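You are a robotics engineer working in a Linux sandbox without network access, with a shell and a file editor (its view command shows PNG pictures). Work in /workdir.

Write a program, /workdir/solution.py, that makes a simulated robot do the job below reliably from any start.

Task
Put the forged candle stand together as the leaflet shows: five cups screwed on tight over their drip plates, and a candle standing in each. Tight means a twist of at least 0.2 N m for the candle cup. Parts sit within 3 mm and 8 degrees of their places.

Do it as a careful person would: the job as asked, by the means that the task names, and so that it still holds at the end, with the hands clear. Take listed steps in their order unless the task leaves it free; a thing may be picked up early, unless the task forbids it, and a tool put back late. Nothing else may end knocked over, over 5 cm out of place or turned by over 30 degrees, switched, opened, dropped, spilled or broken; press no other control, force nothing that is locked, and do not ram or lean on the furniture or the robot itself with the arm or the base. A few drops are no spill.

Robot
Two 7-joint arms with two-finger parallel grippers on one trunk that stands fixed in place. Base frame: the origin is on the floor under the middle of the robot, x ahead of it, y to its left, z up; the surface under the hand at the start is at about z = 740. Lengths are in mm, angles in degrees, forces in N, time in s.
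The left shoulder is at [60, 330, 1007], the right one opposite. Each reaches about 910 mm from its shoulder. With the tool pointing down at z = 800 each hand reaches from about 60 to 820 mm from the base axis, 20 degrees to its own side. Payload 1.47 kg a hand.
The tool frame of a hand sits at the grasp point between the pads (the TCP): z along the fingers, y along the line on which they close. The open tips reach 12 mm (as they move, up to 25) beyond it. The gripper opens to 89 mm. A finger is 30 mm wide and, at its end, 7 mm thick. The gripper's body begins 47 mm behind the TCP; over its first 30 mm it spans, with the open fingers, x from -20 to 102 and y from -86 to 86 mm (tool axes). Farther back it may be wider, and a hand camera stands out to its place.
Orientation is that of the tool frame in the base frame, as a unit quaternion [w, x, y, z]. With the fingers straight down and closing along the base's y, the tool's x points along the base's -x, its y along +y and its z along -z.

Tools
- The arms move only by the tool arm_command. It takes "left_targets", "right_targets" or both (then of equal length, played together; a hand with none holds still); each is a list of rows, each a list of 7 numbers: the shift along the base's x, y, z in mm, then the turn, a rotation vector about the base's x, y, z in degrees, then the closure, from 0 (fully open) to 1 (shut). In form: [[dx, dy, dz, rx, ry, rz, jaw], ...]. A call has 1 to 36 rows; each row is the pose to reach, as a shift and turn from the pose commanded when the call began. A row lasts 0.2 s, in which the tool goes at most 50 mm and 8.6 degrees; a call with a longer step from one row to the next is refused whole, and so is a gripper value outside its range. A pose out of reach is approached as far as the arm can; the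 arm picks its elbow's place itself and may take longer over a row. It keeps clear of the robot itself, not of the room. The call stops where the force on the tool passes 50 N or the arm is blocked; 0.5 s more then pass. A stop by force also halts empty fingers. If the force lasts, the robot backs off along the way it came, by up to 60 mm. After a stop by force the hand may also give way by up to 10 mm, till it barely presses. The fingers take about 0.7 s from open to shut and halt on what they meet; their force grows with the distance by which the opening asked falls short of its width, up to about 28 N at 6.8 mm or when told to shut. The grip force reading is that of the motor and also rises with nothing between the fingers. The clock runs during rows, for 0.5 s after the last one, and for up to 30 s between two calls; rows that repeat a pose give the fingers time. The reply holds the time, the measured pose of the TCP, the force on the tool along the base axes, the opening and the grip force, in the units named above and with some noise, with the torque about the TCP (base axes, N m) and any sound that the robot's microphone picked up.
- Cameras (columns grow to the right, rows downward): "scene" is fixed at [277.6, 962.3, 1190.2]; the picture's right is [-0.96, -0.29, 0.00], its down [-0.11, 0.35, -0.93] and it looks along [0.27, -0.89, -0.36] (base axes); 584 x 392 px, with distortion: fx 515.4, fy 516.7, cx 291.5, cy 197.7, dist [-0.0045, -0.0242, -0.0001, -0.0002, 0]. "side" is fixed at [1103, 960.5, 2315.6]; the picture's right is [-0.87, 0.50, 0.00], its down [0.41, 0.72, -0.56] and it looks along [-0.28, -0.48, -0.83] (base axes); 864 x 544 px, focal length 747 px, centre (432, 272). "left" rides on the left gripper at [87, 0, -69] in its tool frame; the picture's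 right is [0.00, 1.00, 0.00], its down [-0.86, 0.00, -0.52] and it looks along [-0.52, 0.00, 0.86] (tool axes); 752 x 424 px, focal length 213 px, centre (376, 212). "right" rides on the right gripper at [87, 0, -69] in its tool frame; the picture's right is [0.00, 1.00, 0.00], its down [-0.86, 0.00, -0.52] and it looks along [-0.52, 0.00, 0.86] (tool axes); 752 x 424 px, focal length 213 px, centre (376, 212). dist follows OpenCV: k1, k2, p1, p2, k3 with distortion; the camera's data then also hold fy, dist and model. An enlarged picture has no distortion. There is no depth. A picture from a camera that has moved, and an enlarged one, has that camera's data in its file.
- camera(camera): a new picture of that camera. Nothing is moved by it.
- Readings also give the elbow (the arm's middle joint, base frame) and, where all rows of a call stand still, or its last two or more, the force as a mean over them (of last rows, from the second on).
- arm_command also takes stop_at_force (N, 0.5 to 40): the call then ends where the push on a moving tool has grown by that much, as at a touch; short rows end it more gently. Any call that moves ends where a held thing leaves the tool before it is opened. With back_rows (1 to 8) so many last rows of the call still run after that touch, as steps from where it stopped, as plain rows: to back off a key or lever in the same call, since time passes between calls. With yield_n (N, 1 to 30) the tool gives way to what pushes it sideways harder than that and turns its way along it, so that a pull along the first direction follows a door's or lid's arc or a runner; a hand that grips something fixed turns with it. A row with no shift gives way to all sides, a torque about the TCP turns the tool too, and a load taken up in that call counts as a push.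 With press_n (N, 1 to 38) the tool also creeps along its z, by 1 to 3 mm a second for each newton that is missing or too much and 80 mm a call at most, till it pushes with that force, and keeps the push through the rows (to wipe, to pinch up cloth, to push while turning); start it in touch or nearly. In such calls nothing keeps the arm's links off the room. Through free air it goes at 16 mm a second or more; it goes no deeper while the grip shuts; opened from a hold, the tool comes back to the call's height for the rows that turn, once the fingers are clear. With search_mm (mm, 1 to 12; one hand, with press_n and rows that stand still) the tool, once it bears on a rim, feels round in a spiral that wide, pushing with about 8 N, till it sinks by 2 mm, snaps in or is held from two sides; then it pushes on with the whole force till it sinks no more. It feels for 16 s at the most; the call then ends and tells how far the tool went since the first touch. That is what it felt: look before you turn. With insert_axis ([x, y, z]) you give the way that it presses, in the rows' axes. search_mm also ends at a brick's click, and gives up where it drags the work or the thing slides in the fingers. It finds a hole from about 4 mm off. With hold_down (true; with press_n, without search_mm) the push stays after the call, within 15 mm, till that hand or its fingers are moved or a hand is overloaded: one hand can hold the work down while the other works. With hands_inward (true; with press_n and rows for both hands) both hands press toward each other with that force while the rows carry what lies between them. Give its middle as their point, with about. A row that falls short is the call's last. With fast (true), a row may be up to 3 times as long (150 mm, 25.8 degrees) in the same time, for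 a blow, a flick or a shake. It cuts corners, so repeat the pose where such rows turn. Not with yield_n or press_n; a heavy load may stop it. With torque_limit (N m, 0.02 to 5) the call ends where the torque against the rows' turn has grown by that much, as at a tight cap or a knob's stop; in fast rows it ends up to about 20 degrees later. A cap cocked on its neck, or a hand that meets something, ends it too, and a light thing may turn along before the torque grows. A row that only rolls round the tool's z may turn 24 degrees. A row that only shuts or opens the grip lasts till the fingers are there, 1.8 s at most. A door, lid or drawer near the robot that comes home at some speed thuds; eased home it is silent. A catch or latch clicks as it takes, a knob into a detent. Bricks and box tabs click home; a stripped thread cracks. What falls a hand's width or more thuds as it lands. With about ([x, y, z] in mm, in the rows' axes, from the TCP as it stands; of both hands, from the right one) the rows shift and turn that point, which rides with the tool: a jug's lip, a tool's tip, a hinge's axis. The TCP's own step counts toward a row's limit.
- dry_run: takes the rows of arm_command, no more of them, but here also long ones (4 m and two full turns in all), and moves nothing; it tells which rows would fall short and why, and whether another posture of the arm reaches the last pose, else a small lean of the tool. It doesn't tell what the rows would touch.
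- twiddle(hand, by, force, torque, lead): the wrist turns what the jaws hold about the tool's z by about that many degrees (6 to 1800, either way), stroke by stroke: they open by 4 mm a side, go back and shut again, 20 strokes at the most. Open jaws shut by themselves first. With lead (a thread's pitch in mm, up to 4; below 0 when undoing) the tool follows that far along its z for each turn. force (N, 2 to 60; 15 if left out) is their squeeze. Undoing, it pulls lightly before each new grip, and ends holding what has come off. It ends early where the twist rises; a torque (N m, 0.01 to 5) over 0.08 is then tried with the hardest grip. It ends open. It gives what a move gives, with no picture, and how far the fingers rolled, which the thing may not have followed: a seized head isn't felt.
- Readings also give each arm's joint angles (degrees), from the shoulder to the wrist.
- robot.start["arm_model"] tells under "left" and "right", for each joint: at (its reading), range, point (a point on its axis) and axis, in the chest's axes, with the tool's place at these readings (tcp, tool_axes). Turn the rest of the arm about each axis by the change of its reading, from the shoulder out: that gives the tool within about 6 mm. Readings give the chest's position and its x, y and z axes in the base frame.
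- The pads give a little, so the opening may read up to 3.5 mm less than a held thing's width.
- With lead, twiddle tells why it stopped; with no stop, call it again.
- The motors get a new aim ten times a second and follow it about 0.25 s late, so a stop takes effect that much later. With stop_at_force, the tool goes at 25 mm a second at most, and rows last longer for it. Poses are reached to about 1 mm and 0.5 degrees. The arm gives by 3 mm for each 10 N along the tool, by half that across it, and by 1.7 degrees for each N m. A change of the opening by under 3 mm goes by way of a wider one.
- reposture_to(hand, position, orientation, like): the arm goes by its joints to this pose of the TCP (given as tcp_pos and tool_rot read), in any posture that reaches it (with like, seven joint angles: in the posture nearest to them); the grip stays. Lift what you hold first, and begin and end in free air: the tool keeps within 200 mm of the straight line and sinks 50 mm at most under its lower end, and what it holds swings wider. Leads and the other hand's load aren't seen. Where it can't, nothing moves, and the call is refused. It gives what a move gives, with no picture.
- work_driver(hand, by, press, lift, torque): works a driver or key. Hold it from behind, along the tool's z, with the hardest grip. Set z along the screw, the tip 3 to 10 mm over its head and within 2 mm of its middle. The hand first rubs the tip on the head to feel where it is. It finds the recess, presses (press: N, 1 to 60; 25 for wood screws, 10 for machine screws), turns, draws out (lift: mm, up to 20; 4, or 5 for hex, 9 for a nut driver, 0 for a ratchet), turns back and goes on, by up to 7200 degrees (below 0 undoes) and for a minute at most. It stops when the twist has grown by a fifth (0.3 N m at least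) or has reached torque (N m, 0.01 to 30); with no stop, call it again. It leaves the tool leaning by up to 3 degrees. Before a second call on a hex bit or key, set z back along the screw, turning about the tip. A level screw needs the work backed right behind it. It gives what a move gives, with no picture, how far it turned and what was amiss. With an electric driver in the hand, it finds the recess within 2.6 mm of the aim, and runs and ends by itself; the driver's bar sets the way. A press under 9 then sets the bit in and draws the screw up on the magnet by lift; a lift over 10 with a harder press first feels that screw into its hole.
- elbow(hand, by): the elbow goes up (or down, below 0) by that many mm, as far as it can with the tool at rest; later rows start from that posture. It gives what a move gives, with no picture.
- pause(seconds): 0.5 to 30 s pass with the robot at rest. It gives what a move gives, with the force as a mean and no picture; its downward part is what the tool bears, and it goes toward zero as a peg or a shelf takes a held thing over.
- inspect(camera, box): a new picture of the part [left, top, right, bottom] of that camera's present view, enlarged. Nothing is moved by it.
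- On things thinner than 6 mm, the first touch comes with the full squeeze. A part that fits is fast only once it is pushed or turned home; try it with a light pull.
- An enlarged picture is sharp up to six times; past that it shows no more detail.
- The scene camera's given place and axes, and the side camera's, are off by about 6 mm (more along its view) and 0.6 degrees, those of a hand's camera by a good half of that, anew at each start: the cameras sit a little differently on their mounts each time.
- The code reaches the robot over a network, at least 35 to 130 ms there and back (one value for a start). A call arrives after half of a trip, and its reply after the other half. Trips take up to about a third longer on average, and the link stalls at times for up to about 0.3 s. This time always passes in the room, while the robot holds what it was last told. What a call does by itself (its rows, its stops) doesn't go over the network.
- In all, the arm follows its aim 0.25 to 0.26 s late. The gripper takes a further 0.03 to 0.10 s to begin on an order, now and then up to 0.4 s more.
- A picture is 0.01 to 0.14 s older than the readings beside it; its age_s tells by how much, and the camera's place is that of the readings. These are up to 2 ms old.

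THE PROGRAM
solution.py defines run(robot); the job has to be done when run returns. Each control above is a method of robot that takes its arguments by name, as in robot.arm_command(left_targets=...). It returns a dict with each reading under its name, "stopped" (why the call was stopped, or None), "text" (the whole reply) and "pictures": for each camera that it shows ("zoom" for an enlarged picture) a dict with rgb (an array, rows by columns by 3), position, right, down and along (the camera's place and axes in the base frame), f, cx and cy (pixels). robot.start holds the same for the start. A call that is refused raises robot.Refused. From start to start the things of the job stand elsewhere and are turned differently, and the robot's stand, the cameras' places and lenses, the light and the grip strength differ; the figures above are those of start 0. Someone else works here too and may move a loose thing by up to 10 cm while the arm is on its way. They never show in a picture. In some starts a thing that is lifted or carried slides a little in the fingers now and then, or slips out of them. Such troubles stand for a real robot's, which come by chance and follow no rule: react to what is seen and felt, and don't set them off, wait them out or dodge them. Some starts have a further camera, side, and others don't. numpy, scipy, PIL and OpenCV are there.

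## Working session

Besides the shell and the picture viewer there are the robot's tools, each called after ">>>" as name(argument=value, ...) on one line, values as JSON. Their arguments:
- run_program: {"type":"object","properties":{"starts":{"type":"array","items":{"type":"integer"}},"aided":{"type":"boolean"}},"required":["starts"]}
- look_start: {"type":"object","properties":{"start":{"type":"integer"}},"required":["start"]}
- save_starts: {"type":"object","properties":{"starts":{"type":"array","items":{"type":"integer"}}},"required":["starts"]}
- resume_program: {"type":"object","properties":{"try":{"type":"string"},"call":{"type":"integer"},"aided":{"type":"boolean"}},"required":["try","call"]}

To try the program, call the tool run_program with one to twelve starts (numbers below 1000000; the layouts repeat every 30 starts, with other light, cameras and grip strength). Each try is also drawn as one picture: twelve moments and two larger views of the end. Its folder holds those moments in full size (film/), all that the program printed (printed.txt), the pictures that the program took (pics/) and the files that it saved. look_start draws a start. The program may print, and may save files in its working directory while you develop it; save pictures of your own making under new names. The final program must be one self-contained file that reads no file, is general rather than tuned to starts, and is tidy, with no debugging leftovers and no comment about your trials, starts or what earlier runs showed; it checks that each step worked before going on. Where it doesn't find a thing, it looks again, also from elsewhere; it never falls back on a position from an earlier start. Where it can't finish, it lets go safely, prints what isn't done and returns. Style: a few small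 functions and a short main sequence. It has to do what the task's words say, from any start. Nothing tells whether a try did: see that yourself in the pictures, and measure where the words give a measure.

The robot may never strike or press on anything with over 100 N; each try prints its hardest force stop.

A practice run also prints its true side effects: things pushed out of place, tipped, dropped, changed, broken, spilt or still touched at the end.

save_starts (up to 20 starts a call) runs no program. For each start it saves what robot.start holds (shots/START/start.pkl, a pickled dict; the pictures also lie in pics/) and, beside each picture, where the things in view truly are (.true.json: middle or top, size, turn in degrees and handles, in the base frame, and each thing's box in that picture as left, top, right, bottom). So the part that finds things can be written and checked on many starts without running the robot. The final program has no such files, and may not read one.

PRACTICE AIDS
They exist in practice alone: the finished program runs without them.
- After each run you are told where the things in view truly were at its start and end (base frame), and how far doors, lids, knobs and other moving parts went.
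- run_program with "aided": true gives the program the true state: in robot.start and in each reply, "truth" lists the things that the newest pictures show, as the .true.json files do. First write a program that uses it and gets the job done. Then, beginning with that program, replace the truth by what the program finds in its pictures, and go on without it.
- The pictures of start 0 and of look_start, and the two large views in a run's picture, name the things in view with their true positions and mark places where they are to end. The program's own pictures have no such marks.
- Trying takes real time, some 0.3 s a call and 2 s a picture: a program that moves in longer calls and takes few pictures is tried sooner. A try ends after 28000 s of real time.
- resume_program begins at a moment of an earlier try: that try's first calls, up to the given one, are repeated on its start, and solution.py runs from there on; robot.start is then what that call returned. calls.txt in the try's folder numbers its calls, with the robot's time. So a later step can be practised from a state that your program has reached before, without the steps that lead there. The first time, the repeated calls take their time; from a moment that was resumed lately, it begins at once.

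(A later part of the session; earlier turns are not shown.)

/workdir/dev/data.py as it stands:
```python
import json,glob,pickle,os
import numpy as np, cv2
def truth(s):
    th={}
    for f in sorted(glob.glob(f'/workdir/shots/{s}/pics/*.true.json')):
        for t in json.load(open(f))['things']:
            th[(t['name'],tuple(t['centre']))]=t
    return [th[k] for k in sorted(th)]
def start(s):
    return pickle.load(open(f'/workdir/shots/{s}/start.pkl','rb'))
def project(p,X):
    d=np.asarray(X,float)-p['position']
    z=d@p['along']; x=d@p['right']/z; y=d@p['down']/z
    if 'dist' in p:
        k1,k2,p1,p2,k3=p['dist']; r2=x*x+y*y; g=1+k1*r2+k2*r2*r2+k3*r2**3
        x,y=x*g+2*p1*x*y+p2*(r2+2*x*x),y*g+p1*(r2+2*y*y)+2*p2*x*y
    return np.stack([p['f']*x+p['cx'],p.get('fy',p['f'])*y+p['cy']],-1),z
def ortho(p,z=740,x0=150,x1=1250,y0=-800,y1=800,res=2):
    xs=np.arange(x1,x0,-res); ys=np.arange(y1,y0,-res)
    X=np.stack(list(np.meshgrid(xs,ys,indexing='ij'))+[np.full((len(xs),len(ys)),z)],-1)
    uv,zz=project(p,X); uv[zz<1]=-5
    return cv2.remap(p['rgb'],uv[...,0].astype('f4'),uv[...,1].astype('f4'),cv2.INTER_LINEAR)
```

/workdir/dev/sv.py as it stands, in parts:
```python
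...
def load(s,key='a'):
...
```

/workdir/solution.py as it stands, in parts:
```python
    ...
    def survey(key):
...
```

View /tmp/m.png

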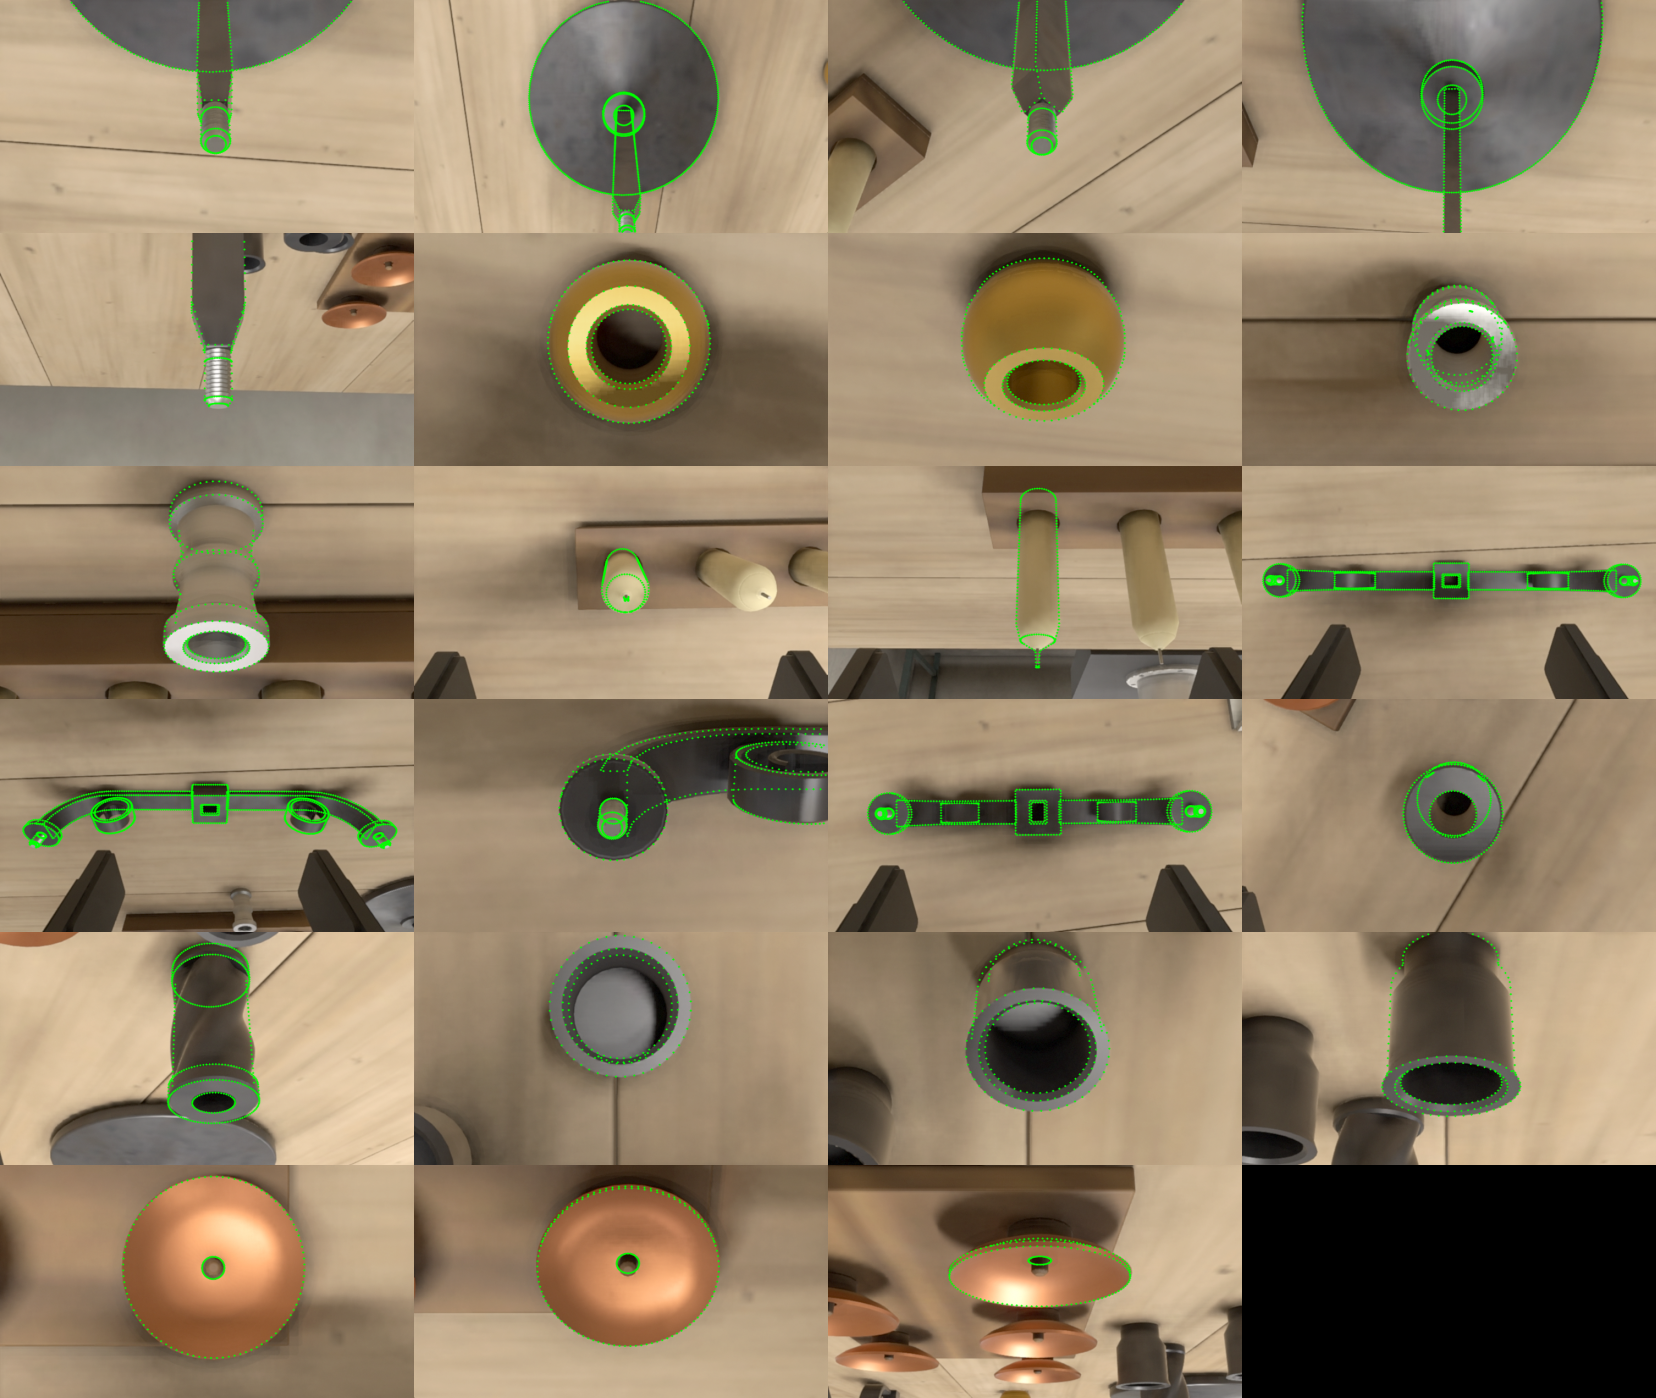

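```bash
cd /workdir; cat > /tmp/t.py <<'E'
import sys; sys.path.insert(0,'/workdir/dev')
from data import *
S=start(0); print([k for k in S if k not in('pictures','text')])
for side in('left',):
    m=S['arm_model'][side]; print({k:v for k,v in m.items() if k!='joints'})
    for j in m['joints']: print(j)
for s in range(0,40,3):
    S=start(s); print(s,S['chest position'],S['arm_model']['left']['joints'][1]['point'],S['arm_model']['right']['joints'][1]['point'],S['left_tcp_pos'],S['right_tcp_pos'],S['left_tool_rot'],S['left_joint angles'][6],S['right_joint angles'][6])
E
python3 /tmp/t.py
```

```text
['stopped', 'clock', 'left_tcp_pos', 'left_tool_rot', 'left_contact_force', 'left_wrist_torque', 'left_grip_width', 'left_finger_force', 'left_joint angles', 'left_elbow', 'right_tcp_pos', 'right_tool_rot', 'right_contact_force', 'right_wrist_torque', 'right_grip_width', 'right_finger_force', 'right_joint angles', 'right_elbow', 'chest position', 'chest axes', 'arm_model']
{'at': [39.38, -14.17, -14.07, 122.9, -3.61, 70.9, -153.1], 'range': [[-175.0, 175.0], [-116.0, 118.0], [-175.0, 175.0], [-3.0, 181.0], [-175.0, 175.0], [-95.0, 178.0], [-175.0, 175.0]], 'point': [[60.0, 330.0, 0.0], [60.0, 330.0, 0.0], [4.6, 375.5, 284.1], [50.8, 354.0, 296.6], [364.2, 200.5, 257.5], [364.2, 200.5, 257.5], [432.0, 166.1, 160.5]], 'axis': [[0.0, 0.0, -1.0], [0.6345, 0.773, 0.0], [0.1892, -0.1553, -0.9696], [0.4333, 0.8993, -0.0595], [-0.8426, 0.4276, 0.3273], [0.4525, 0.8917, 0.0001], [0.0, -0.0001, 1.0]], 'slides': [False, False, False, False, False, False, False], 'tcp': [432.0, 166.1, 10.7], 'tool_axes': [[-1.0, 0.0002, 0.0], [0.0002, 1.0, 0.0001], [0.0, 0.0001, -1.0]]}Traceback (most recent call last):
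  File "/tmp/t.py", line 6, in <module>
    for j in m['joints']: print(j)
             ~^^^^^^^^^^
KeyError: 'joints'
```

```bash
cd /workdir; cat > /tmp/t.py <<'E'
import pickle,numpy as np
from scipy.spatial.transform import Rotation as Rot
np.set_printoptions(suppress=True,precision=4,linewidth=150)
P=[];A=[]
for s in range(12):
    S=pickle.load(open(f'/workdir/runs/013_start{s}/survey.pkl','rb'))
    for side in('left','right'):
        p_=[p['R'].T@(p['position']-p['tcp']) for p in S['a'][side]]; P+=p_
        A+=[p['R'].T@np.array([p['right'],p['down'],p['along']]).T for p in S['a'][side]]
        if s<3: print(side,np.mean(p_,0),np.std(p_,0))
print(np.mean(P,0),np.std(P,0)); print(np.mean(A,0)); print(Rot.from_matrix(np.array(A)).as_rotvec(degrees=True).std(0))
S=pickle.load(open('/workdir/runs/012_start16/survey.pkl','rb'))
for p in S['shots'][15:19]: print({k:v for k,v in p.items() if k in('f','cx','cy','age_s','position','along')},p['rgb'].shape,p['R'].T@p['along'])
E
python3 /tmp/t.py
```

```text
left [ 86.3782  -0.0882 -69.0806] [0.2159 0.1663 0.1732]
right [ 87.252    0.2777 -69.0139] [0.4543 0.8352 0.3251]
left [ 86.3925  -0.1406 -69.0641] [0.2817 0.2001 0.3274]
right [ 87.071    0.2278 -69.0198] [0.3536 0.6076 0.2085]
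left [ 86.6389   0.1324 -69.0343] [0.1794 0.1636 0.1114]
right [ 86.341    0.1369 -69.7448] [0.4322 0.6047 0.3385]
[ 86.6263   0.0485 -69.2526] [0.4288 0.4683 0.3649]
[[-0.0002 -0.856  -0.517 ]
 [ 1.     -0.0003 -0.    ]
 [-0.0001 -0.517   0.856 ]]
[0.07   0.0654 0.0716]
{'position': array([505.8, 535.8, 986.8]), 'along': array([-0.1965, -0.0006, -0.9805]), 'f': 665.0, 'cx': 368.2, 'cy': 218.2, 'age_s': 0.024} (424, 752, 3) [-0.5172  0.0002  0.8559]
{'position': array([505.9, 535.9, 986.7]), 'along': array([-0.1966, -0.0007, -0.9804]), 'f': 294.3, 'cx': 233.2, 'cy': 225.1, 'age_s': 0.051} (424, 752, 3) [-0.5172  0.0003  0.8558]
{'position': array([636.7, 531.7, 891.9]), 'along': array([-0.876 , -0.0005, -0.4824]), 'f': 665.0, 'cx': 382.2, 'cy': 212.0, 'age_s': 0.023} (424, 752, 3) [-0.5172  0.0018  0.8559]
{'position': array([636.7, 531.8, 891.8]), 'along': array([-0.876 , -0.0005, -0.4824]), 'f': 269.1, 'cx': 277.6, 'cy': 256.2, 'age_s': 0.05} (424, 752, 3) [-0.5172  0.0018  0.8559]
```

```bash
cd /workdir; ls . src dev runs shots 2>/dev/null | head -120; cat src/a_shapes.py; cat src/b_vision.py
```

```text
.:
dev
pics
runs
shots
solution.py
src
start0

dev:
__pycache__
base.py
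cal.py
data.py
det.py
meas.py
mont.py
sv.py
t_fit.py
view.py

runs:
003_start0
004_start0
005_start0
006_start0
007_start0
008_start1
008_start2
009_start0
010_start0
011_start0
012_start16
013_start0
013_start1
013_start10
013_start11
013_start2
013_start3
013_start4
013_start5
013_start6
013_start7
013_start8
013_start9

shots:
0
1
10
11
12
13
14
15
16
17
18
19
2
20
21
22
23
24
25
26
27
28
29
3
30
31
32
33
34
35
36
37
38
39
4
5
6
7
8
9

src:
a_shapes.py
b_vision.py
"""Puts the forged candle stand together: foot, stack, drip plates, cups and candles.

Lengths are in mm and angles in degrees. A pose is a 4 x 4 matrix in the base frame.
"""
from collections import namedtuple

import cv2
import numpy as np
from scipy import ndimage
from scipy.spatial import cKDTree
from scipy.spatial.transform import Rotation

TABLE = 740.
UP = np.array([0., 0., 1.])


class Trouble(Exception):
    """A step did not work."""


# ---------------------------------------------------------------- poses

def shift(x=0., y=0., z=0.):
    pose = np.eye(4)
    pose[:3, 3] = x, y, z
    return pose


def spin(x=0., y=0., z=0.):
    pose = np.eye(4)
    pose[:3, :3] = Rotation.from_rotvec([x, y, z], degrees=True).as_matrix()
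    return pose


def apply(pose, points):
    return np.asarray(points) @ pose[:3, :3].T + pose[:3, 3]


def nudged(pose, step, pivot):
    """The pose shifted by step[:3] and turned by step[3:] about the pivot."""
    return shift(*(pivot + step[:3])) @ spin(*step[3:]) @ shift(*-pivot) @ pose


def step_between(a, b):
    turn = Rotation.from_matrix(b[:3, :3] @ a[:3, :3].T).as_rotvec(degrees=True)
    return np.r_[b[:3, 3] - a[:3, 3], turn]


def unit(v):
    return v / (np.linalg.norm(v, axis=-1, keepdims=True) + 1e-9)


def heading(v):
    return np.degrees(np.arctan2(v[1], v[0]))


def wrap(angle, period=360):
    return (angle + period / 2) % period - period / 2


def lean(pose):
    return np.degrees(np.arccos(np.clip(pose[2, 2], -1, 1)))


# ---------------------------------------------------------------- the parts

def mesh(grid):
    """Samples on the edges of a tube of rings: point, tangent, both face normals, kind of edge.

    The kind is 1 for a sharp edge, 0 for one that shows only as an outline, -1 for a hollow one.
    """
    after = np.roll(grid, -1, 1)
    normal = unit(np.cross(after[:-1] - grid[1:], after[1:] - grid[:-1]))
    padded = np.concatenate([0 * normal[:1], normal, 0 * normal[:1]])
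    a, b, one, other = (np.vstack([t.reshape(-1, 3) for t in pair]) for pair in (
        (grid, grid[:-1]), (after, grid[1:]), (padded[:-1], normal), (padded[1:], np.roll(normal, 1, 1))))
    kind = np.where(np.sum(np.cross(one, other) * (b - a), 1) > 1e-6, -1, np.sum(one * other, 1) < .85)
    count = (np.linalg.norm(b - a, axis=1) / 2 + 1).astype(int)
    part = np.concatenate([(np.arange(n) + .5) / n for n in count])[:, None]
    a, b, one, other, kind = (np.repeat(t, count, 0) for t in (a, b, one, other, kind))
    return np.c_[a + part * (b - a), unit(b - a), one, other, kind]


def lathe(*profile, at=np.eye(4)):
    """A round body from (radius, height) pairs."""
    angle = np.linspace(0, 2 * np.pi, 48, endpoint=False)
    return mesh(np.array([apply(at, np.c_[r * np.cos(angle), r * np.sin(angle), z + 0 * angle]) for r, z in profile]))


def block(*profile):
    """A square-edged body from (half length, half width, height) triples."""
    return mesh(np.array([[(x, y, z), (-x, y, z), (-x, -y, z), (x, -y, z)] for x, y, z in profile], float))


def stud(at):
    return lathe((3, 0), (3, 8.7), (2.1, 10), at=at)


def scrolled_arm(span, rise, scroll_at, scroll, hole):
    parts = [block((*hole, 0), (15, 15, 0), (15, 15, 16), (hole[0] + 1.2, hole[1] + 1.2, 16), (*hole, 14.8))]
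    bend = rise - 7
    arc = [(15, 3, 0)] + [(span - bend + bend * np.sin(a), 3 + bend - bend * np.cos(a), a)
                          for a in np.linspace(0, np.pi / 2, 7)]
    for side in (spin(), spin(z=180)):
        parts += [mesh(np.array([apply(side, [(x - t * np.sin(a), y, z + t * np.cos(a))
                                              for y, t in ((8, 3), (-8, 3), (-8, -3), (8, -3))]) for x, z, a in arc])),
                  lathe((scroll - 2.5, -6), (scroll, -6), (scroll, 6), (scroll - 2.5, 6),
                        at=side @ shift(scroll_at, 0, 7 + scroll) @ spin(x=90)),
                  lathe((12, -4), (12, 0), (3, 0), at=side @ shift(span, 0, rise)),
                  stud(side @ shift(span, 0, rise))]
    return np.vstack(parts)


Kind = namedtuple("Kind", "edges colour count height width")
KINDS = {
    "foot": Kind(np.vstack([lathe((80, 0), (80, 9.2), (17, 19)), lathe((17, 19), (17, 24), (8, 24)),
                            block((6, 4, 24), (6, 4, 178), (3, 3, 188)), stud(shift(z=191))]), "iron", 1, 201, 8),
    "long arm": Kind(scrolled_arm(125, 46, 79, 15.5, (6.5, 4.5)), "iron", 1, 16, 30),
    "short arm": Kind(scrolled_arm(88, 40, 51, 12, (4.5, 6.5)), "iron", 1, 16, 30),
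    "plate": Kind(lathe((3.4, 0), (10, 0), (19, 2.6), (26.5, 6.6), (26.5, 8), (19, 4.1), (10, 1.5), (3.4, 1.5)),
                  "copper", 5, 8, 53),
    "candle": Kind(lathe((.1, 0), (10.5, 0), (10.5, 79), (8.3, 87), (1, 92), (.6, 100)), "wax", 5, 92, 21),
    "collar": Kind(lathe((8.7, 0), (12.5, 0), (15.7, 3.5), (17.6, 8.5), (18, 13), (17.6, 17.5), (15.7, 22.5),
                         (12.5, 26), (8.7, 26), (7.7, 25)), "brass", 1, 26, 36),
    "sleeve": Kind(lathe((7.5, 0), (15.9, 0), (15.9, 6), (14.5, 6.1), (14.5, 55.9), (15.9, 56), (15.9, 62), (7.5, 62)),
                   "iron", 1, 62, 32),
    "cup": Kind(lathe((3, 0), (11.5, 0), (11.5, 3), (14, 8), (14, 32), (15, 34), (12.25, 34), (11.05, 32.8)),
                "iron", 5, 34, 30),
    "spindle": Kind(lathe((8.7, 0), (13.7, 0), (13.7, 5), (11, 6), (9.8, 17), (12, 23), (9.8, 29), (11, 40), (13.7, 41),
                          (13.7, 46), (8.7, 46), (7.7, 45)), "steel", 1, 46, 27),
}


# ---------------------------------------------------------------- pictures

class View:
    """A picture from a hand camera, with the error of the camera's mount taken out."""

    def __init__(self, picture, mount):
        self.rgb, self.f = picture["rgb"], picture["f"]
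        self.middle = np.array([picture["cx"], picture["cy"]]) - .5
        self.given = np.eye(4)
        self.given[:3] = np.array([picture[k] for k in ("right", "down", "along", "position")]).T
        self.correct(mount)
        self.fields = {}

    def correct(self, mount):
        pose = self.given @ shift(*mount[:3]) @ spin(*mount[3:])
        self.eye, self.axes = pose[:3, 3], pose[:3, :3]

    def pixel(self, points):
        ray = (points - self.eye) @ self.axes
        return (ray[..., :2] / np.maximum(ray[..., 2:], 1) * self.f + self.middle).astype("f4")

    def field(self, blur):
        """Direction of the edges as a doubled angle; its length tells how they stand out."""
        if blur not in self.fields:
            image = cv2.GaussianBlur(np.sqrt(self.rgb.astype("f4") + 4), (0, 0), .6 + .4 * blur)
            gx, gy = cv2.Sobel(image, cv2.CV_32F, 1, 0), cv2.Sobel(image, cv2.CV_32F, 0, 1)
            xx, yy, xy = (cv2.transform(a * b, np.ones((1, 3))) for a, b in ((gx, gx), (gy, gy), (gx, gy)))
            scale = np.sqrt((xx + yy + 1e-6) * (cv2.GaussianBlur(xx + yy, (0, 0), 2.5 + blur) + 6 / (1 + blur)))
            self.fields[blur] = cv2.GaussianBlur(np.dstack([(xx - yy) / scale, 2 * xy / scale]), (0, 0), .4 + .7 * blur)
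        return self.fields[blur]


def visible(edges, pose, view):
    """Points and tangents of the edges that should show in the view."""
    to_eye = apply(np.linalg.inv(pose), view.eye) - edges[:, :3]
    one, other = (np.sum(edges[:, k:k + 3] * to_eye, 1) > 0 for k in (6, 9))
    edges = edges[np.where(edges[:, 12] > 0, one | other, (one != other) & (edges[:, 12] == 0))]
    points = apply(pose, edges[:, :3])
    uv = view.pixel(points)
    keep = np.all((uv > 2) & (uv < np.array(view.rgb.shape[1::-1]) - 3), 1) & ~view.hidden(points)
    return points[keep], edges[keep, 3:6] @ pose[:3, :3].T


def matcher(edges, pose, pivot, views, blur):
    """A function that rates small steps from the pose by how well the edges lie on those of the views."""
    terms, total = [], 0
    for view in views:
        points, tangents = visible(edges, pose, view)
        if len(points) < 10:
            continue
        some = np.linspace(0, len(points) - 1, min(len(points), 80 + 400 // len(views))).astype(int)
        points, tangents = points[some], tangents[some]
        uv = view.pixel(points)
        u, v = unit(view.pixel(points + .5 * tangents) - uv).T
        moves = np.r_[np.eye(3)[:, None] + 0 * points, np.cross(np.radians(np.eye(3))[:, None], points - pivot)]
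        slope = (view.pixel(points + moves) - view.pixel(points - moves)) / 2
        pixels = blur * view.f / np.linalg.norm(pivot - view.eye)
        terms.append((view.field(min((0, 2, 4, 8), key=lambda b: abs(b - pixels))), uv, slope.reshape(6, -1),
                      np.c_[v * v - u * u, -2 * u * v].ravel()))
        total += len(points)

    def rate(steps):
        score = np.zeros(len(steps))
        for field, uv, slope, direction in terms:
            where = (steps.astype("f4") @ slope).reshape(len(steps), -1, 2) + uv
            score += cv2.remap(field, where, None, cv2.INTER_LINEAR).reshape(len(steps), -1) @ direction
        return score / max(total, 1)
    return rate


def fit(edges, pose, views, spread, blurs=(1, .4, 0), axes=np.eye(3), size=100):
    """The pose within the spread (three shifts, three turns, along the axes) that fits the views, and its score."""
    rng = np.random.default_rng(0)
    pivot = apply(pose, edges[:, :3].mean(0))
    basis = np.kron(np.eye(2), axes.T) * np.array(spread, float)[:, None]
    crowd, best = rng.uniform(-1, 1, (4 * size, 6)), np.zeros(6)
    crowd[0] = 0
    for blur in blurs:
        middle = best @ basis
        rate = matcher(edges, nudged(pose, middle, pivot), pivot + middle[:3], views, blur)
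        score = rate(crowd @ basis - middle)
        for _ in range(10):
            order = np.argsort(-score)[:size]
            crowd, score = crowd[order], score[order]
            a, b, c = rng.integers(size, size=(3, size))
            trial = np.clip(crowd[a // 2] + .6 * (crowd[b] - crowd[c]) + rng.normal(0, .002, (size, 6)), -1, 1)
            crowd, score = np.r_[crowd, trial], np.r_[score, rate(trial @ basis - middle)]
        best = crowd[score.argmax()]
    return nudged(pose, best @ basis, pivot), score.max()
```

```bash
cd /workdir; cat dev/view.py dev/sv.py dev/det.py dev/base.py dev/data.py dev/mont.py dev/t_fit.py
```

```text
import numpy as np, cv2
from scipy.spatial.transform import Rotation as Rot
TABLE=740.
class View:
    def __init__(s,pic,mount=np.zeros(6)):
        s.rgb,s.f=pic['rgb'],pic['f']; s.mid=np.array([pic['cx'],pic['cy']])-.5
        s.given=np.array(pic['position'],float),np.array([pic['right'],pic['down'],pic['along']],float).T
        s.mount(mount)
    def mount(s,m):
        c,A=s.given; s.c=c+A@m[:3]; s.A=A@Rot.from_rotvec(m[3:6]/200).as_matrix()
    def pixel(s,X):
        d=(X-s.c)@s.A
        return (d[...,:2]/np.maximum(d[...,2:],1)*s.f+s.mid).astype('f4')
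    def ray(s,uv):
        uv=np.asarray(uv,float); d=np.concatenate([(uv-s.mid)/s.f,np.ones(uv.shape[:-1]+(1,))],-1)@s.A.T
        return d/np.linalg.norm(d,axis=-1,keepdims=True)
    def at(s,uv,z):
        d=s.ray(uv); return s.c+d*((z-s.c[2])/d[...,2:])
def wood(v):
    l=np.log(cv2.GaussianBlur(v.rgb.astype('f4'),(0,0),0.8)+4)
    ref=np.median(l[40:230:4,200:550:4].reshape(-1,3),0); d=l-ref
    ok=(abs(d[...,0]-d[...,2])<.16)&(abs(d[...,0]-d[...,1])<.07)&(abs(d[...,1])<.6)
    ok=cv2.morphologyEx(ok.astype('u1'),cv2.MORPH_CLOSE,np.ones((3,3)))
    ok[365:]=0
    return cv2.erode(ok,np.ones((9,9)),borderValue=0)
def calibrate(views,sg,verbose=False,res=1.5):
    X=np.stack(np.meshgrid(np.arange(230,900,res),np.arange(-400,400,res)+200*sg,[TABLE],indexing='ij'),-1)[:,:,0]
    grey=[np.log(v.rgb.astype('f4').mean(2)+4) for v in views]; bare=[wood(v).astype('f4') for v in views]
    m=np.zeros(7)
    for blur in (4,4,3,2,2,1.2,1.2,1.2,1.2):
        rows,ws=[],[]
        for v,g,w in zip(views,grey,bare):
            v.mount(m); P=X+[0,0,m[6]]; uv=v.pixel(P); d=(P-v.c)[::3,::3]
            w=cv2.remap(w,uv,None,0); o=cv2.remap(g,uv,None,1)*w
            a,b=(cv2.GaussianBlur(o,(0,0),s)/(cv2.GaussianBlur(w,(0,0),s)+1e-4) for s in(blur,2.5*blur))
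            gx,gy=(t[::3,::3]/res for t in np.gradient(a-b))
            g3=np.dstack([gx,gy,-(gx*d[...,0]+gy*d[...,1])/d[...,2]])
            rows.append(np.dstack([(a-b)[::3,::3],-g3@v.A,-np.cross(d,g3)@v.A/200,g3[...,2]]))
            ws.append(w[::3,::3]*(np.linalg.norm(d,axis=2)<520))
        rows,ws=np.array(rows),np.array(ws)[...,None]
        rows=(rows-(rows*ws).sum(0)/(ws.sum(0)+1e-6))[(ws*(ws.sum(0)>1))[...,0]>0]
        r,J=rows[:,0],rows[:,1:]; sc=3*np.median(abs(r)); w=1/(1+(r/sc)**2)
        J=J[:,:6]; m[:6]-=1.5*np.linalg.solve(J.T@(J*w[:,None]),J.T@(w*r))
        if verbose: print(blur,m.round(2),round(sc,4),len(r))
    for v in views: v.mount(m)
    return m
if __name__=='__main__':
    import glob,pickle,time
    for f in sorted(glob.glob('/workdir/runs/008*/survey.pkl')):
        S=pickle.load(open(f,'rb'))
        for side,sg in(('left',1),('right',-1)):
            t=time.time(); m=calibrate([View(p) for p in S[side]],sg,True); print(side,m.round(2),time.time()-t)
import sys; sys.path.insert(0,'/workdir/dev')
from view import *
import pickle,os,glob
def load(s,key='a'):
    f=glob.glob(f'/workdir/runs/01[345]_start{s}/survey.pkl')[0]; S=pickle.load(open(f,'rb')); c=f.replace('survey','mount')
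    if not os.path.exists(c): pickle.dump({k:calibrate([View(p) for p in [S['start'][k]]+S['a'][k]],sg) for k,sg in(('left',1),('right',-1))},open(c,'wb'))
    M=pickle.load(open(c,'rb'))
    if key not in S: return None,None
    V=[]
    for k in M:
        for p in S[key][k]:
            v=View(p,M[k]); v.width=p['width']; V.append(v)
    return V,S[key]['truth']
import sys; sys.path.insert(0,'/workdir/dev')
from sv import *
PALETTE={'table':[(0,0),(.01,-.03)],'grey':[(-.11,-.22),(-.06,-.13)],'wax':[(-.08,.03),(-.03,.1),(.03,.2)],'brown':[(.1,.05)],'copper':[(.27,.16),(.39,.23)],'brass':[(.08,.4),(.15,.7)]}
CL=list(PALETTE)
def classes(v):
    l=np.log(cv2.GaussianBlur(v.rgb.astype('f4'),(0,0),0.6)+10)
    X=np.stack(np.meshgrid(np.arange(250,850,8.),np.arange(-500,650,8.),[740.]),-1).reshape(-1,3); uv=v.pixel(X).astype(int); ok=(uv[:,0]>100)&(uv[:,0]<650)&(uv[:,1]>0)&(uv[:,1]<240)
    l-=np.median(l[uv[ok,1],uv[ok,0]],0); a,b=l[...,0]-l[...,1],l[...,1]-l[...,2]
    d=np.array([np.min([np.hypot(1.7*(a-p),b-q) for p,q in c],0) for c in PALETTE.values()])
    d[0]+=np.clip(-l[...,1]-.9,0,1)*.4
    k=(d.argmin(0)+1).astype('u1')
    cv2.fillPoly(k,[np.array([(345,222),(407,222),(470,330),(500,365),(620,385),(660,424),(92,424),(132,385),(252,365),(282,330)])],0)
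    return k
CELL=3.; XS=np.arange(190,1080,CELL); YS=np.arange(-620,780,CELL); ZS=np.arange(744,850,7.)
def votes(V):
    n=np.zeros((7,len(ZS),len(XS),len(YS)),'f4')
    G=np.stack(np.meshgrid(XS,YS,[0.],indexing='ij'),-1)[:,:,0].astype('f4')
    for v in V:
        k=classes(v); w=np.clip(2.2-np.linalg.norm(G[...,:2]-v.c[:2],axis=-1)/280,0,1).astype('f4')
        for i,z in enumerate(ZS):
            K=np.array([[v.f,0,v.mid[0]],[0,v.f,v.mid[1]],[0,0,1]])@v.A.T@np.array([[0,CELL,XS[0]-v.c[0]],[CELL,0,YS[0]-v.c[1]],[0,0,z-v.c[2]]])
            o=cv2.warpPerspective(k,K,(len(YS),len(XS)),flags=cv2.INTER_NEAREST|cv2.WARP_INVERSE_MAP)
            for c in range(1,7): n[c,i]+=(o==c)*w
    return n[1:]
COL=np.array([(200,170,130),(90,90,100),(230,230,120),(120,70,30),(255,110,40),(220,170,0)],'u1')
if __name__=='__main__':
    import time
    V,T=load(int(sys.argv[1]),sys.argv[2]); t=time.time(); n=votes(V); print(time.time()-t)
    tot=n.sum(0); occ=(n[0]<.15*tot)&(tot>1.5)
    up=np.cumprod(occ,0); H=up.sum(0)
    cl=(n[1:]*up).sum(1).argmax(0)+1
    a=np.where(H[...,None]>0,COL[cl],255).astype('u1'); b=cv2.applyColorMap((H*16).clip(0,255).astype('u1'),cv2.COLORMAP_TURBO)[...,::-1]
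    top=np.hstack([cv2.resize(i[::-1,::-1],None,fx=1.7,fy=1.7,interpolation=0) for i in(a,b)])
    k=np.r_[[(0,0,0)],COL].astype('u1'); low=np.hstack([V[2].rgb,k[classes(V[2])]]); low2=np.hstack([V[10].rgb,k[classes(V[10])]])
    cv2.imwrite('/tmp/m.png',np.vstack([top[:,:1504],low,low2])[...,::-1])
import numpy as np, cv2, pickle
from scipy.spatial.transform import Rotation as Rot
SH={'left':np.array([60.,330,1007]),'right':np.array([60.,-330,1007])}
def ori(yaw,tilt=0.):
    """tool down, camera side toward yaw; tilt>0 points fingers toward yaw (camera on top)"""
    return (Rot.from_euler('z',yaw,degrees=True)*Rot.from_euler('y',-tilt,degrees=True)).as_matrix()@np.diag([1.,-1,-1])
def quat(q): return Rot.from_quat([q[1],q[2],q[3],q[0]]).as_matrix()
class Arm:
    def __init__(s,robot,side):
        s.robot=robot; s.side=side; s.read(robot.start); s.jaw=1-s.width/89 if s.width>88 else 1.0; s.jaw=max(0,s.jaw)
        s.cp=s.p.copy(); s.cR=s.R.copy()
    def read(s,r):
        k=s.side+'_'
        s.r=r; s.p=np.array(r[k+'tcp_pos']); s.R=quat(r[k+'tool_rot']); s.width=r[k+'grip_width']; s.F=np.array(r[k+'contact_force']); s.T=np.array(r[k+'wrist_torque']); s.q=np.array(r[k+'joint angles']); s.ff=r[k+'finger_force']
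    def call(s,rows,**kw):
        r=s.robot.arm_command(**{s.side+'_targets':[[float(v) for v in x] for x in rows]},**kw); s.read(r); return r
    def move(s,p=None,R=None,jaw=None,step=45,turn=8,via=None,hold=0,fromcmd=False,**kw):
        p0,R0=(s.cp,s.cR) if fromcmd else (s.p,s.R)
        p=p0 if p is None else np.array(p,float); R=R0 if R is None else R
        if jaw is not None: s.jaw=jaw
        rv=Rot.from_matrix(R@R0.T).as_rotvec(degrees=True); a=np.linalg.norm(rv)
        if via and rv[2]*via<0: rv=rv/a*(a-360); a=360-a
        n=int(max(1,np.ceil(np.linalg.norm(p-p0)/step),np.ceil(a/turn)))
        rows=[[*((p-p0)*k/n),*(rv*k/n),s.jaw] for k in range(1,n+1)]
        rows+=rows[-1:]*hold
        r=s.call(rows,**kw); s.cp,s.cR=p,R
        e=s.p-p; ea=Rot.from_matrix(s.R@R.T).as_rotvec(degrees=True)
        print(f"[{r['clock']:.1f}] {s.side} move n={n} to {np.round(p,1)} err {np.round(e,2)} {np.round(ea,2)} w={s.width} ff={s.ff} F={s.F} T={s.T} q={np.round(s.q)} stop={r['stopped']}", extra(r))
        return r
    def grip(s,w,**kw):
        s.jaw=float(np.clip(1-w/89,0,1)); r=s.call([[0,0,0,0,0,0,s.jaw]],**kw)
        print(f"[{r['clock']:.1f}] {s.side} grip {w} -> w={s.width} ff={s.ff} p={s.p} F={s.F} T={s.T}",extra(r)); return r
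def extra(r):
    return ' | '.join(l for l in r['text'].split('\n') if not l.startswith(('left_','right_','chest','clock')) and 'joints allow' not in l)
CAMP=np.array([87.,0,-69]); CAMR=np.array([[0,1,0],[-.8557,0,-.5175],[-.5175,0,.8557]])
def zoom(robot,arm,X,half,cam=None):
    """enlarged picture round point X with half-height half mm"""
    d=CAMR@(arm.R.T@(np.array(X,float)-arm.p)-CAMP); u=376+213.3*d[0]/d[2]; v=212+213.3*d[1]/d[2]
    h=max(35.5,213.3*half/d[2]*1.1); w=h*752/424
    u=np.clip(u,w,752-w); v=np.clip(v,h,424-h)
    return robot.inspect(camera=arm.side,box=[int(u-w),int(v-h),int(u+w),int(v+h)])['pictures']['zoom']
def home(A,p,yaw,tilt=0):
    sg=1 if A.side=='left' else -1
    az=np.degrees(np.arctan2(p[1]-330*sg,p[0]-60)); rel=(yaw-az+180)%360-180
    q=Rot.from_matrix(ori(yaw,tilt)).as_quat()
    r=A.robot.reposture_to(hand=A.side,position=[float(v) for v in p],orientation=[float(v) for v in q[[3,0,1,2]]],like=[float(v) for v in(-sg*az,0,0,115,0,60,sg*rel)])
    A.read(r); A.cp=np.array(p,float); A.cR=ori(yaw,tilt); print(f"[{r['clock']:.1f}] {A.side} home",A.p,A.q.round(),extra(r)); return r
def weigh(A):
    r=A.robot.pause(seconds=0.5); A.read(r); print('   weight',r[A.side+'_mean force'],A.T,A.width); 
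def tr(r,name):
    return [(t['centre'],t['yaw'],t['tilt'],t['foot_top_z'],t['size']) for t in r['truth'] if name in t['name']]
def see(A,X,half,name=''):
    d=CAMR@(A.R.T@(np.array(X,float)-A.p)-CAMP); u=376+213.3*d[0]/d[2]; v=212+213.3*d[1]/d[2]
    h=max(35.5,213.3*half/d[2]*1.1); w=h*752/424
    u=np.clip(u,w,752-w); v=np.clip(v,h,424-h)
    r=A.robot.inspect(camera=A.side,box=[int(u-w),int(v-h),int(u+w),int(v+h)])
    print('   see',name,tr(r,name)); return r
import json,glob,pickle,os
import numpy as np, cv2
def truth(s):
    th={}
    for f in sorted(glob.glob(f'/workdir/shots/{s}/pics/*.true.json')):
        for t in json.load(open(f))['things']:
            th[(t['name'],tuple(t['centre']))]=t
    return [th[k] for k in sorted(th)]
def start(s):
    return pickle.load(open(f'/workdir/shots/{s}/start.pkl','rb'))
def project(p,X):
    d=np.asarray(X,float)-p['position']
    z=d@p['along']; x=d@p['right']/z; y=d@p['down']/z
    if 'dist' in p:
        k1,k2,p1,p2,k3=p['dist']; r2=x*x+y*y; g=1+k1*r2+k2*r2*r2+k3*r2**3
        x,y=x*g+2*p1*x*y+p2*(r2+2*x*x),y*g+p1*(r2+2*y*y)+2*p2*x*y
    return np.stack([p['f']*x+p['cx'],p.get('fy',p['f'])*y+p['cy']],-1),z
def ortho(p,z=740,x0=150,x1=1250,y0=-800,y1=800,res=2):
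    xs=np.arange(x1,x0,-res); ys=np.arange(y1,y0,-res)
    X=np.stack(list(np.meshgrid(xs,ys,indexing='ij'))+[np.full((len(xs),len(ys)),z)],-1)
    uv,zz=project(p,X); uv[zz<1]=-5
    return cv2.remap(p['rgb'],uv[...,0].astype('f4'),uv[...,1].astype('f4'),cv2.INTER_LINEAR)
import sys,glob,cv2,numpy as np,os
# mont.py run cols scale ids...
run=sys.argv[1]; cols=int(sys.argv[2]); sc=float(sys.argv[3]); ids=sys.argv[4:]
d=glob.glob(f'/workdir/runs/{run}*')[0]
fs=[]
for i in ids:
    if '-' in i and i[0].isdigit():
        a,b=map(int,i.split('-')); fs+=[f for k in range(a,b+1) for f in sorted(glob.glob(f'{d}/pics/{k:03d}_*.png'))]
    elif i.isdigit(): fs+=sorted(glob.glob(f'{d}/pics/{int(i):03d}_*.png'))
    else: fs+=sorted(glob.glob(f'{d}/{i}'))
W,H=int(752*sc),int(424*sc); ims=[]
g=float(os.environ.get('G',1))
for f in fs:
    im=cv2.imread(f); s=min(W/im.shape[1],H/im.shape[0]); im=cv2.resize(im,None,fx=s,fy=s,interpolation=cv2.INTER_AREA if s<1 else cv2.INTER_CUBIC)
    if g!=1: im=(255*(im/255.)**g).astype(np.uint8)
    c=np.zeros((H,W,3),np.uint8); c[:min(H,im.shape[0]),:min(W,im.shape[1])]=im[:H,:W]; cv2.putText(c,os.path.basename(f)[:-4],(3,15),0,0.5,(0,255,255),1); ims.append(c)
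while len(ims)%cols: ims.append(np.zeros((H,W,3),np.uint8))
cv2.imwrite('/tmp/m.png',np.vstack([np.hstack(ims[i:i+cols]) for i in range(0,len(ims),cols)]))
import time,pickle
t=time.time()
exec(open('/workdir/src/a_shapes.py').read()+open('/workdir/src/b_vision.py').read()); print('shapes',time.time()-t,{k:len(v.edges) for k,v in KINDS.items()})
View.hidden=lambda s,p:np.zeros(len(p),bool)
S=pickle.load(open('/workdir/runs/012_start16/survey.pkl','rb')); M=pickle.load(open('/tmp/M16.pkl','rb'))
V=[View(p,np.r_[M[p['side']][:3],np.degrees(M[p['side']][3:6]/200)]) for p in S['shots']]
def draw(v,edges,pose):
    im=(255*(v.rgb/255.)**.7).astype('u1')
    for u in v.pixel(visible(edges,pose,v)[0]): cv2.circle(im,tuple((u*8).round().astype(int).tolist()),10,(0,255,0),-1,cv2.LINE_AA,3)
    return cv2.resize(im,(752,424))
ims=[]
for kind,ks,p,yaw in(('foot',[0,4,5,8,9],(502,154,740),0),('collar',[11,12],(678,203,740),0),('spindle',[13,14],(545,393,740),0),('candle',[15,17],(470,533,745),0),('long arm',[20,24,28],(705,429,740),88),('short arm',[30],(819,201,740),83),('sleeve',[32,33],(572,-26,740),0),('cup',[34,35,36],(545,-116,740),0),('plate',[37,38,40],(655,-230,756),0)):
    for k in ks:
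        t=time.time(); pose,sc=fit(KINDS[kind].edges,shift(*(np.array(p)+[3,-4,0]))@spin(z=yaw),[V[k]],[8,8,0,0,0,8 if 'arm' in kind else 30 if kind=='foot' else 0]); t=time.time()-t
        p2,s2=fit(KINDS[kind].edges,pose,[V[k]],[3,3,3,5,5,0])
        print(kind,k,pose[:3,3].round(2),round(heading(pose[:,0]),1),round(sc,2),round(t,2),' free',step_between(pose,p2).round(2),round(s2,2)); ims.append(draw(V[k],KINDS[kind].edges,pose))
ims=[cv2.resize(i,None,fx=.55,fy=.55,interpolation=cv2.INTER_AREA) for i in ims]
while len(ims)%4: ims.append(ims[0]*0)
cv2.imwrite('/tmp/m.png',np.vstack([np.hstack(ims[i:i+4]) for i in range(0,len(ims),4)])[...,::-1])
```

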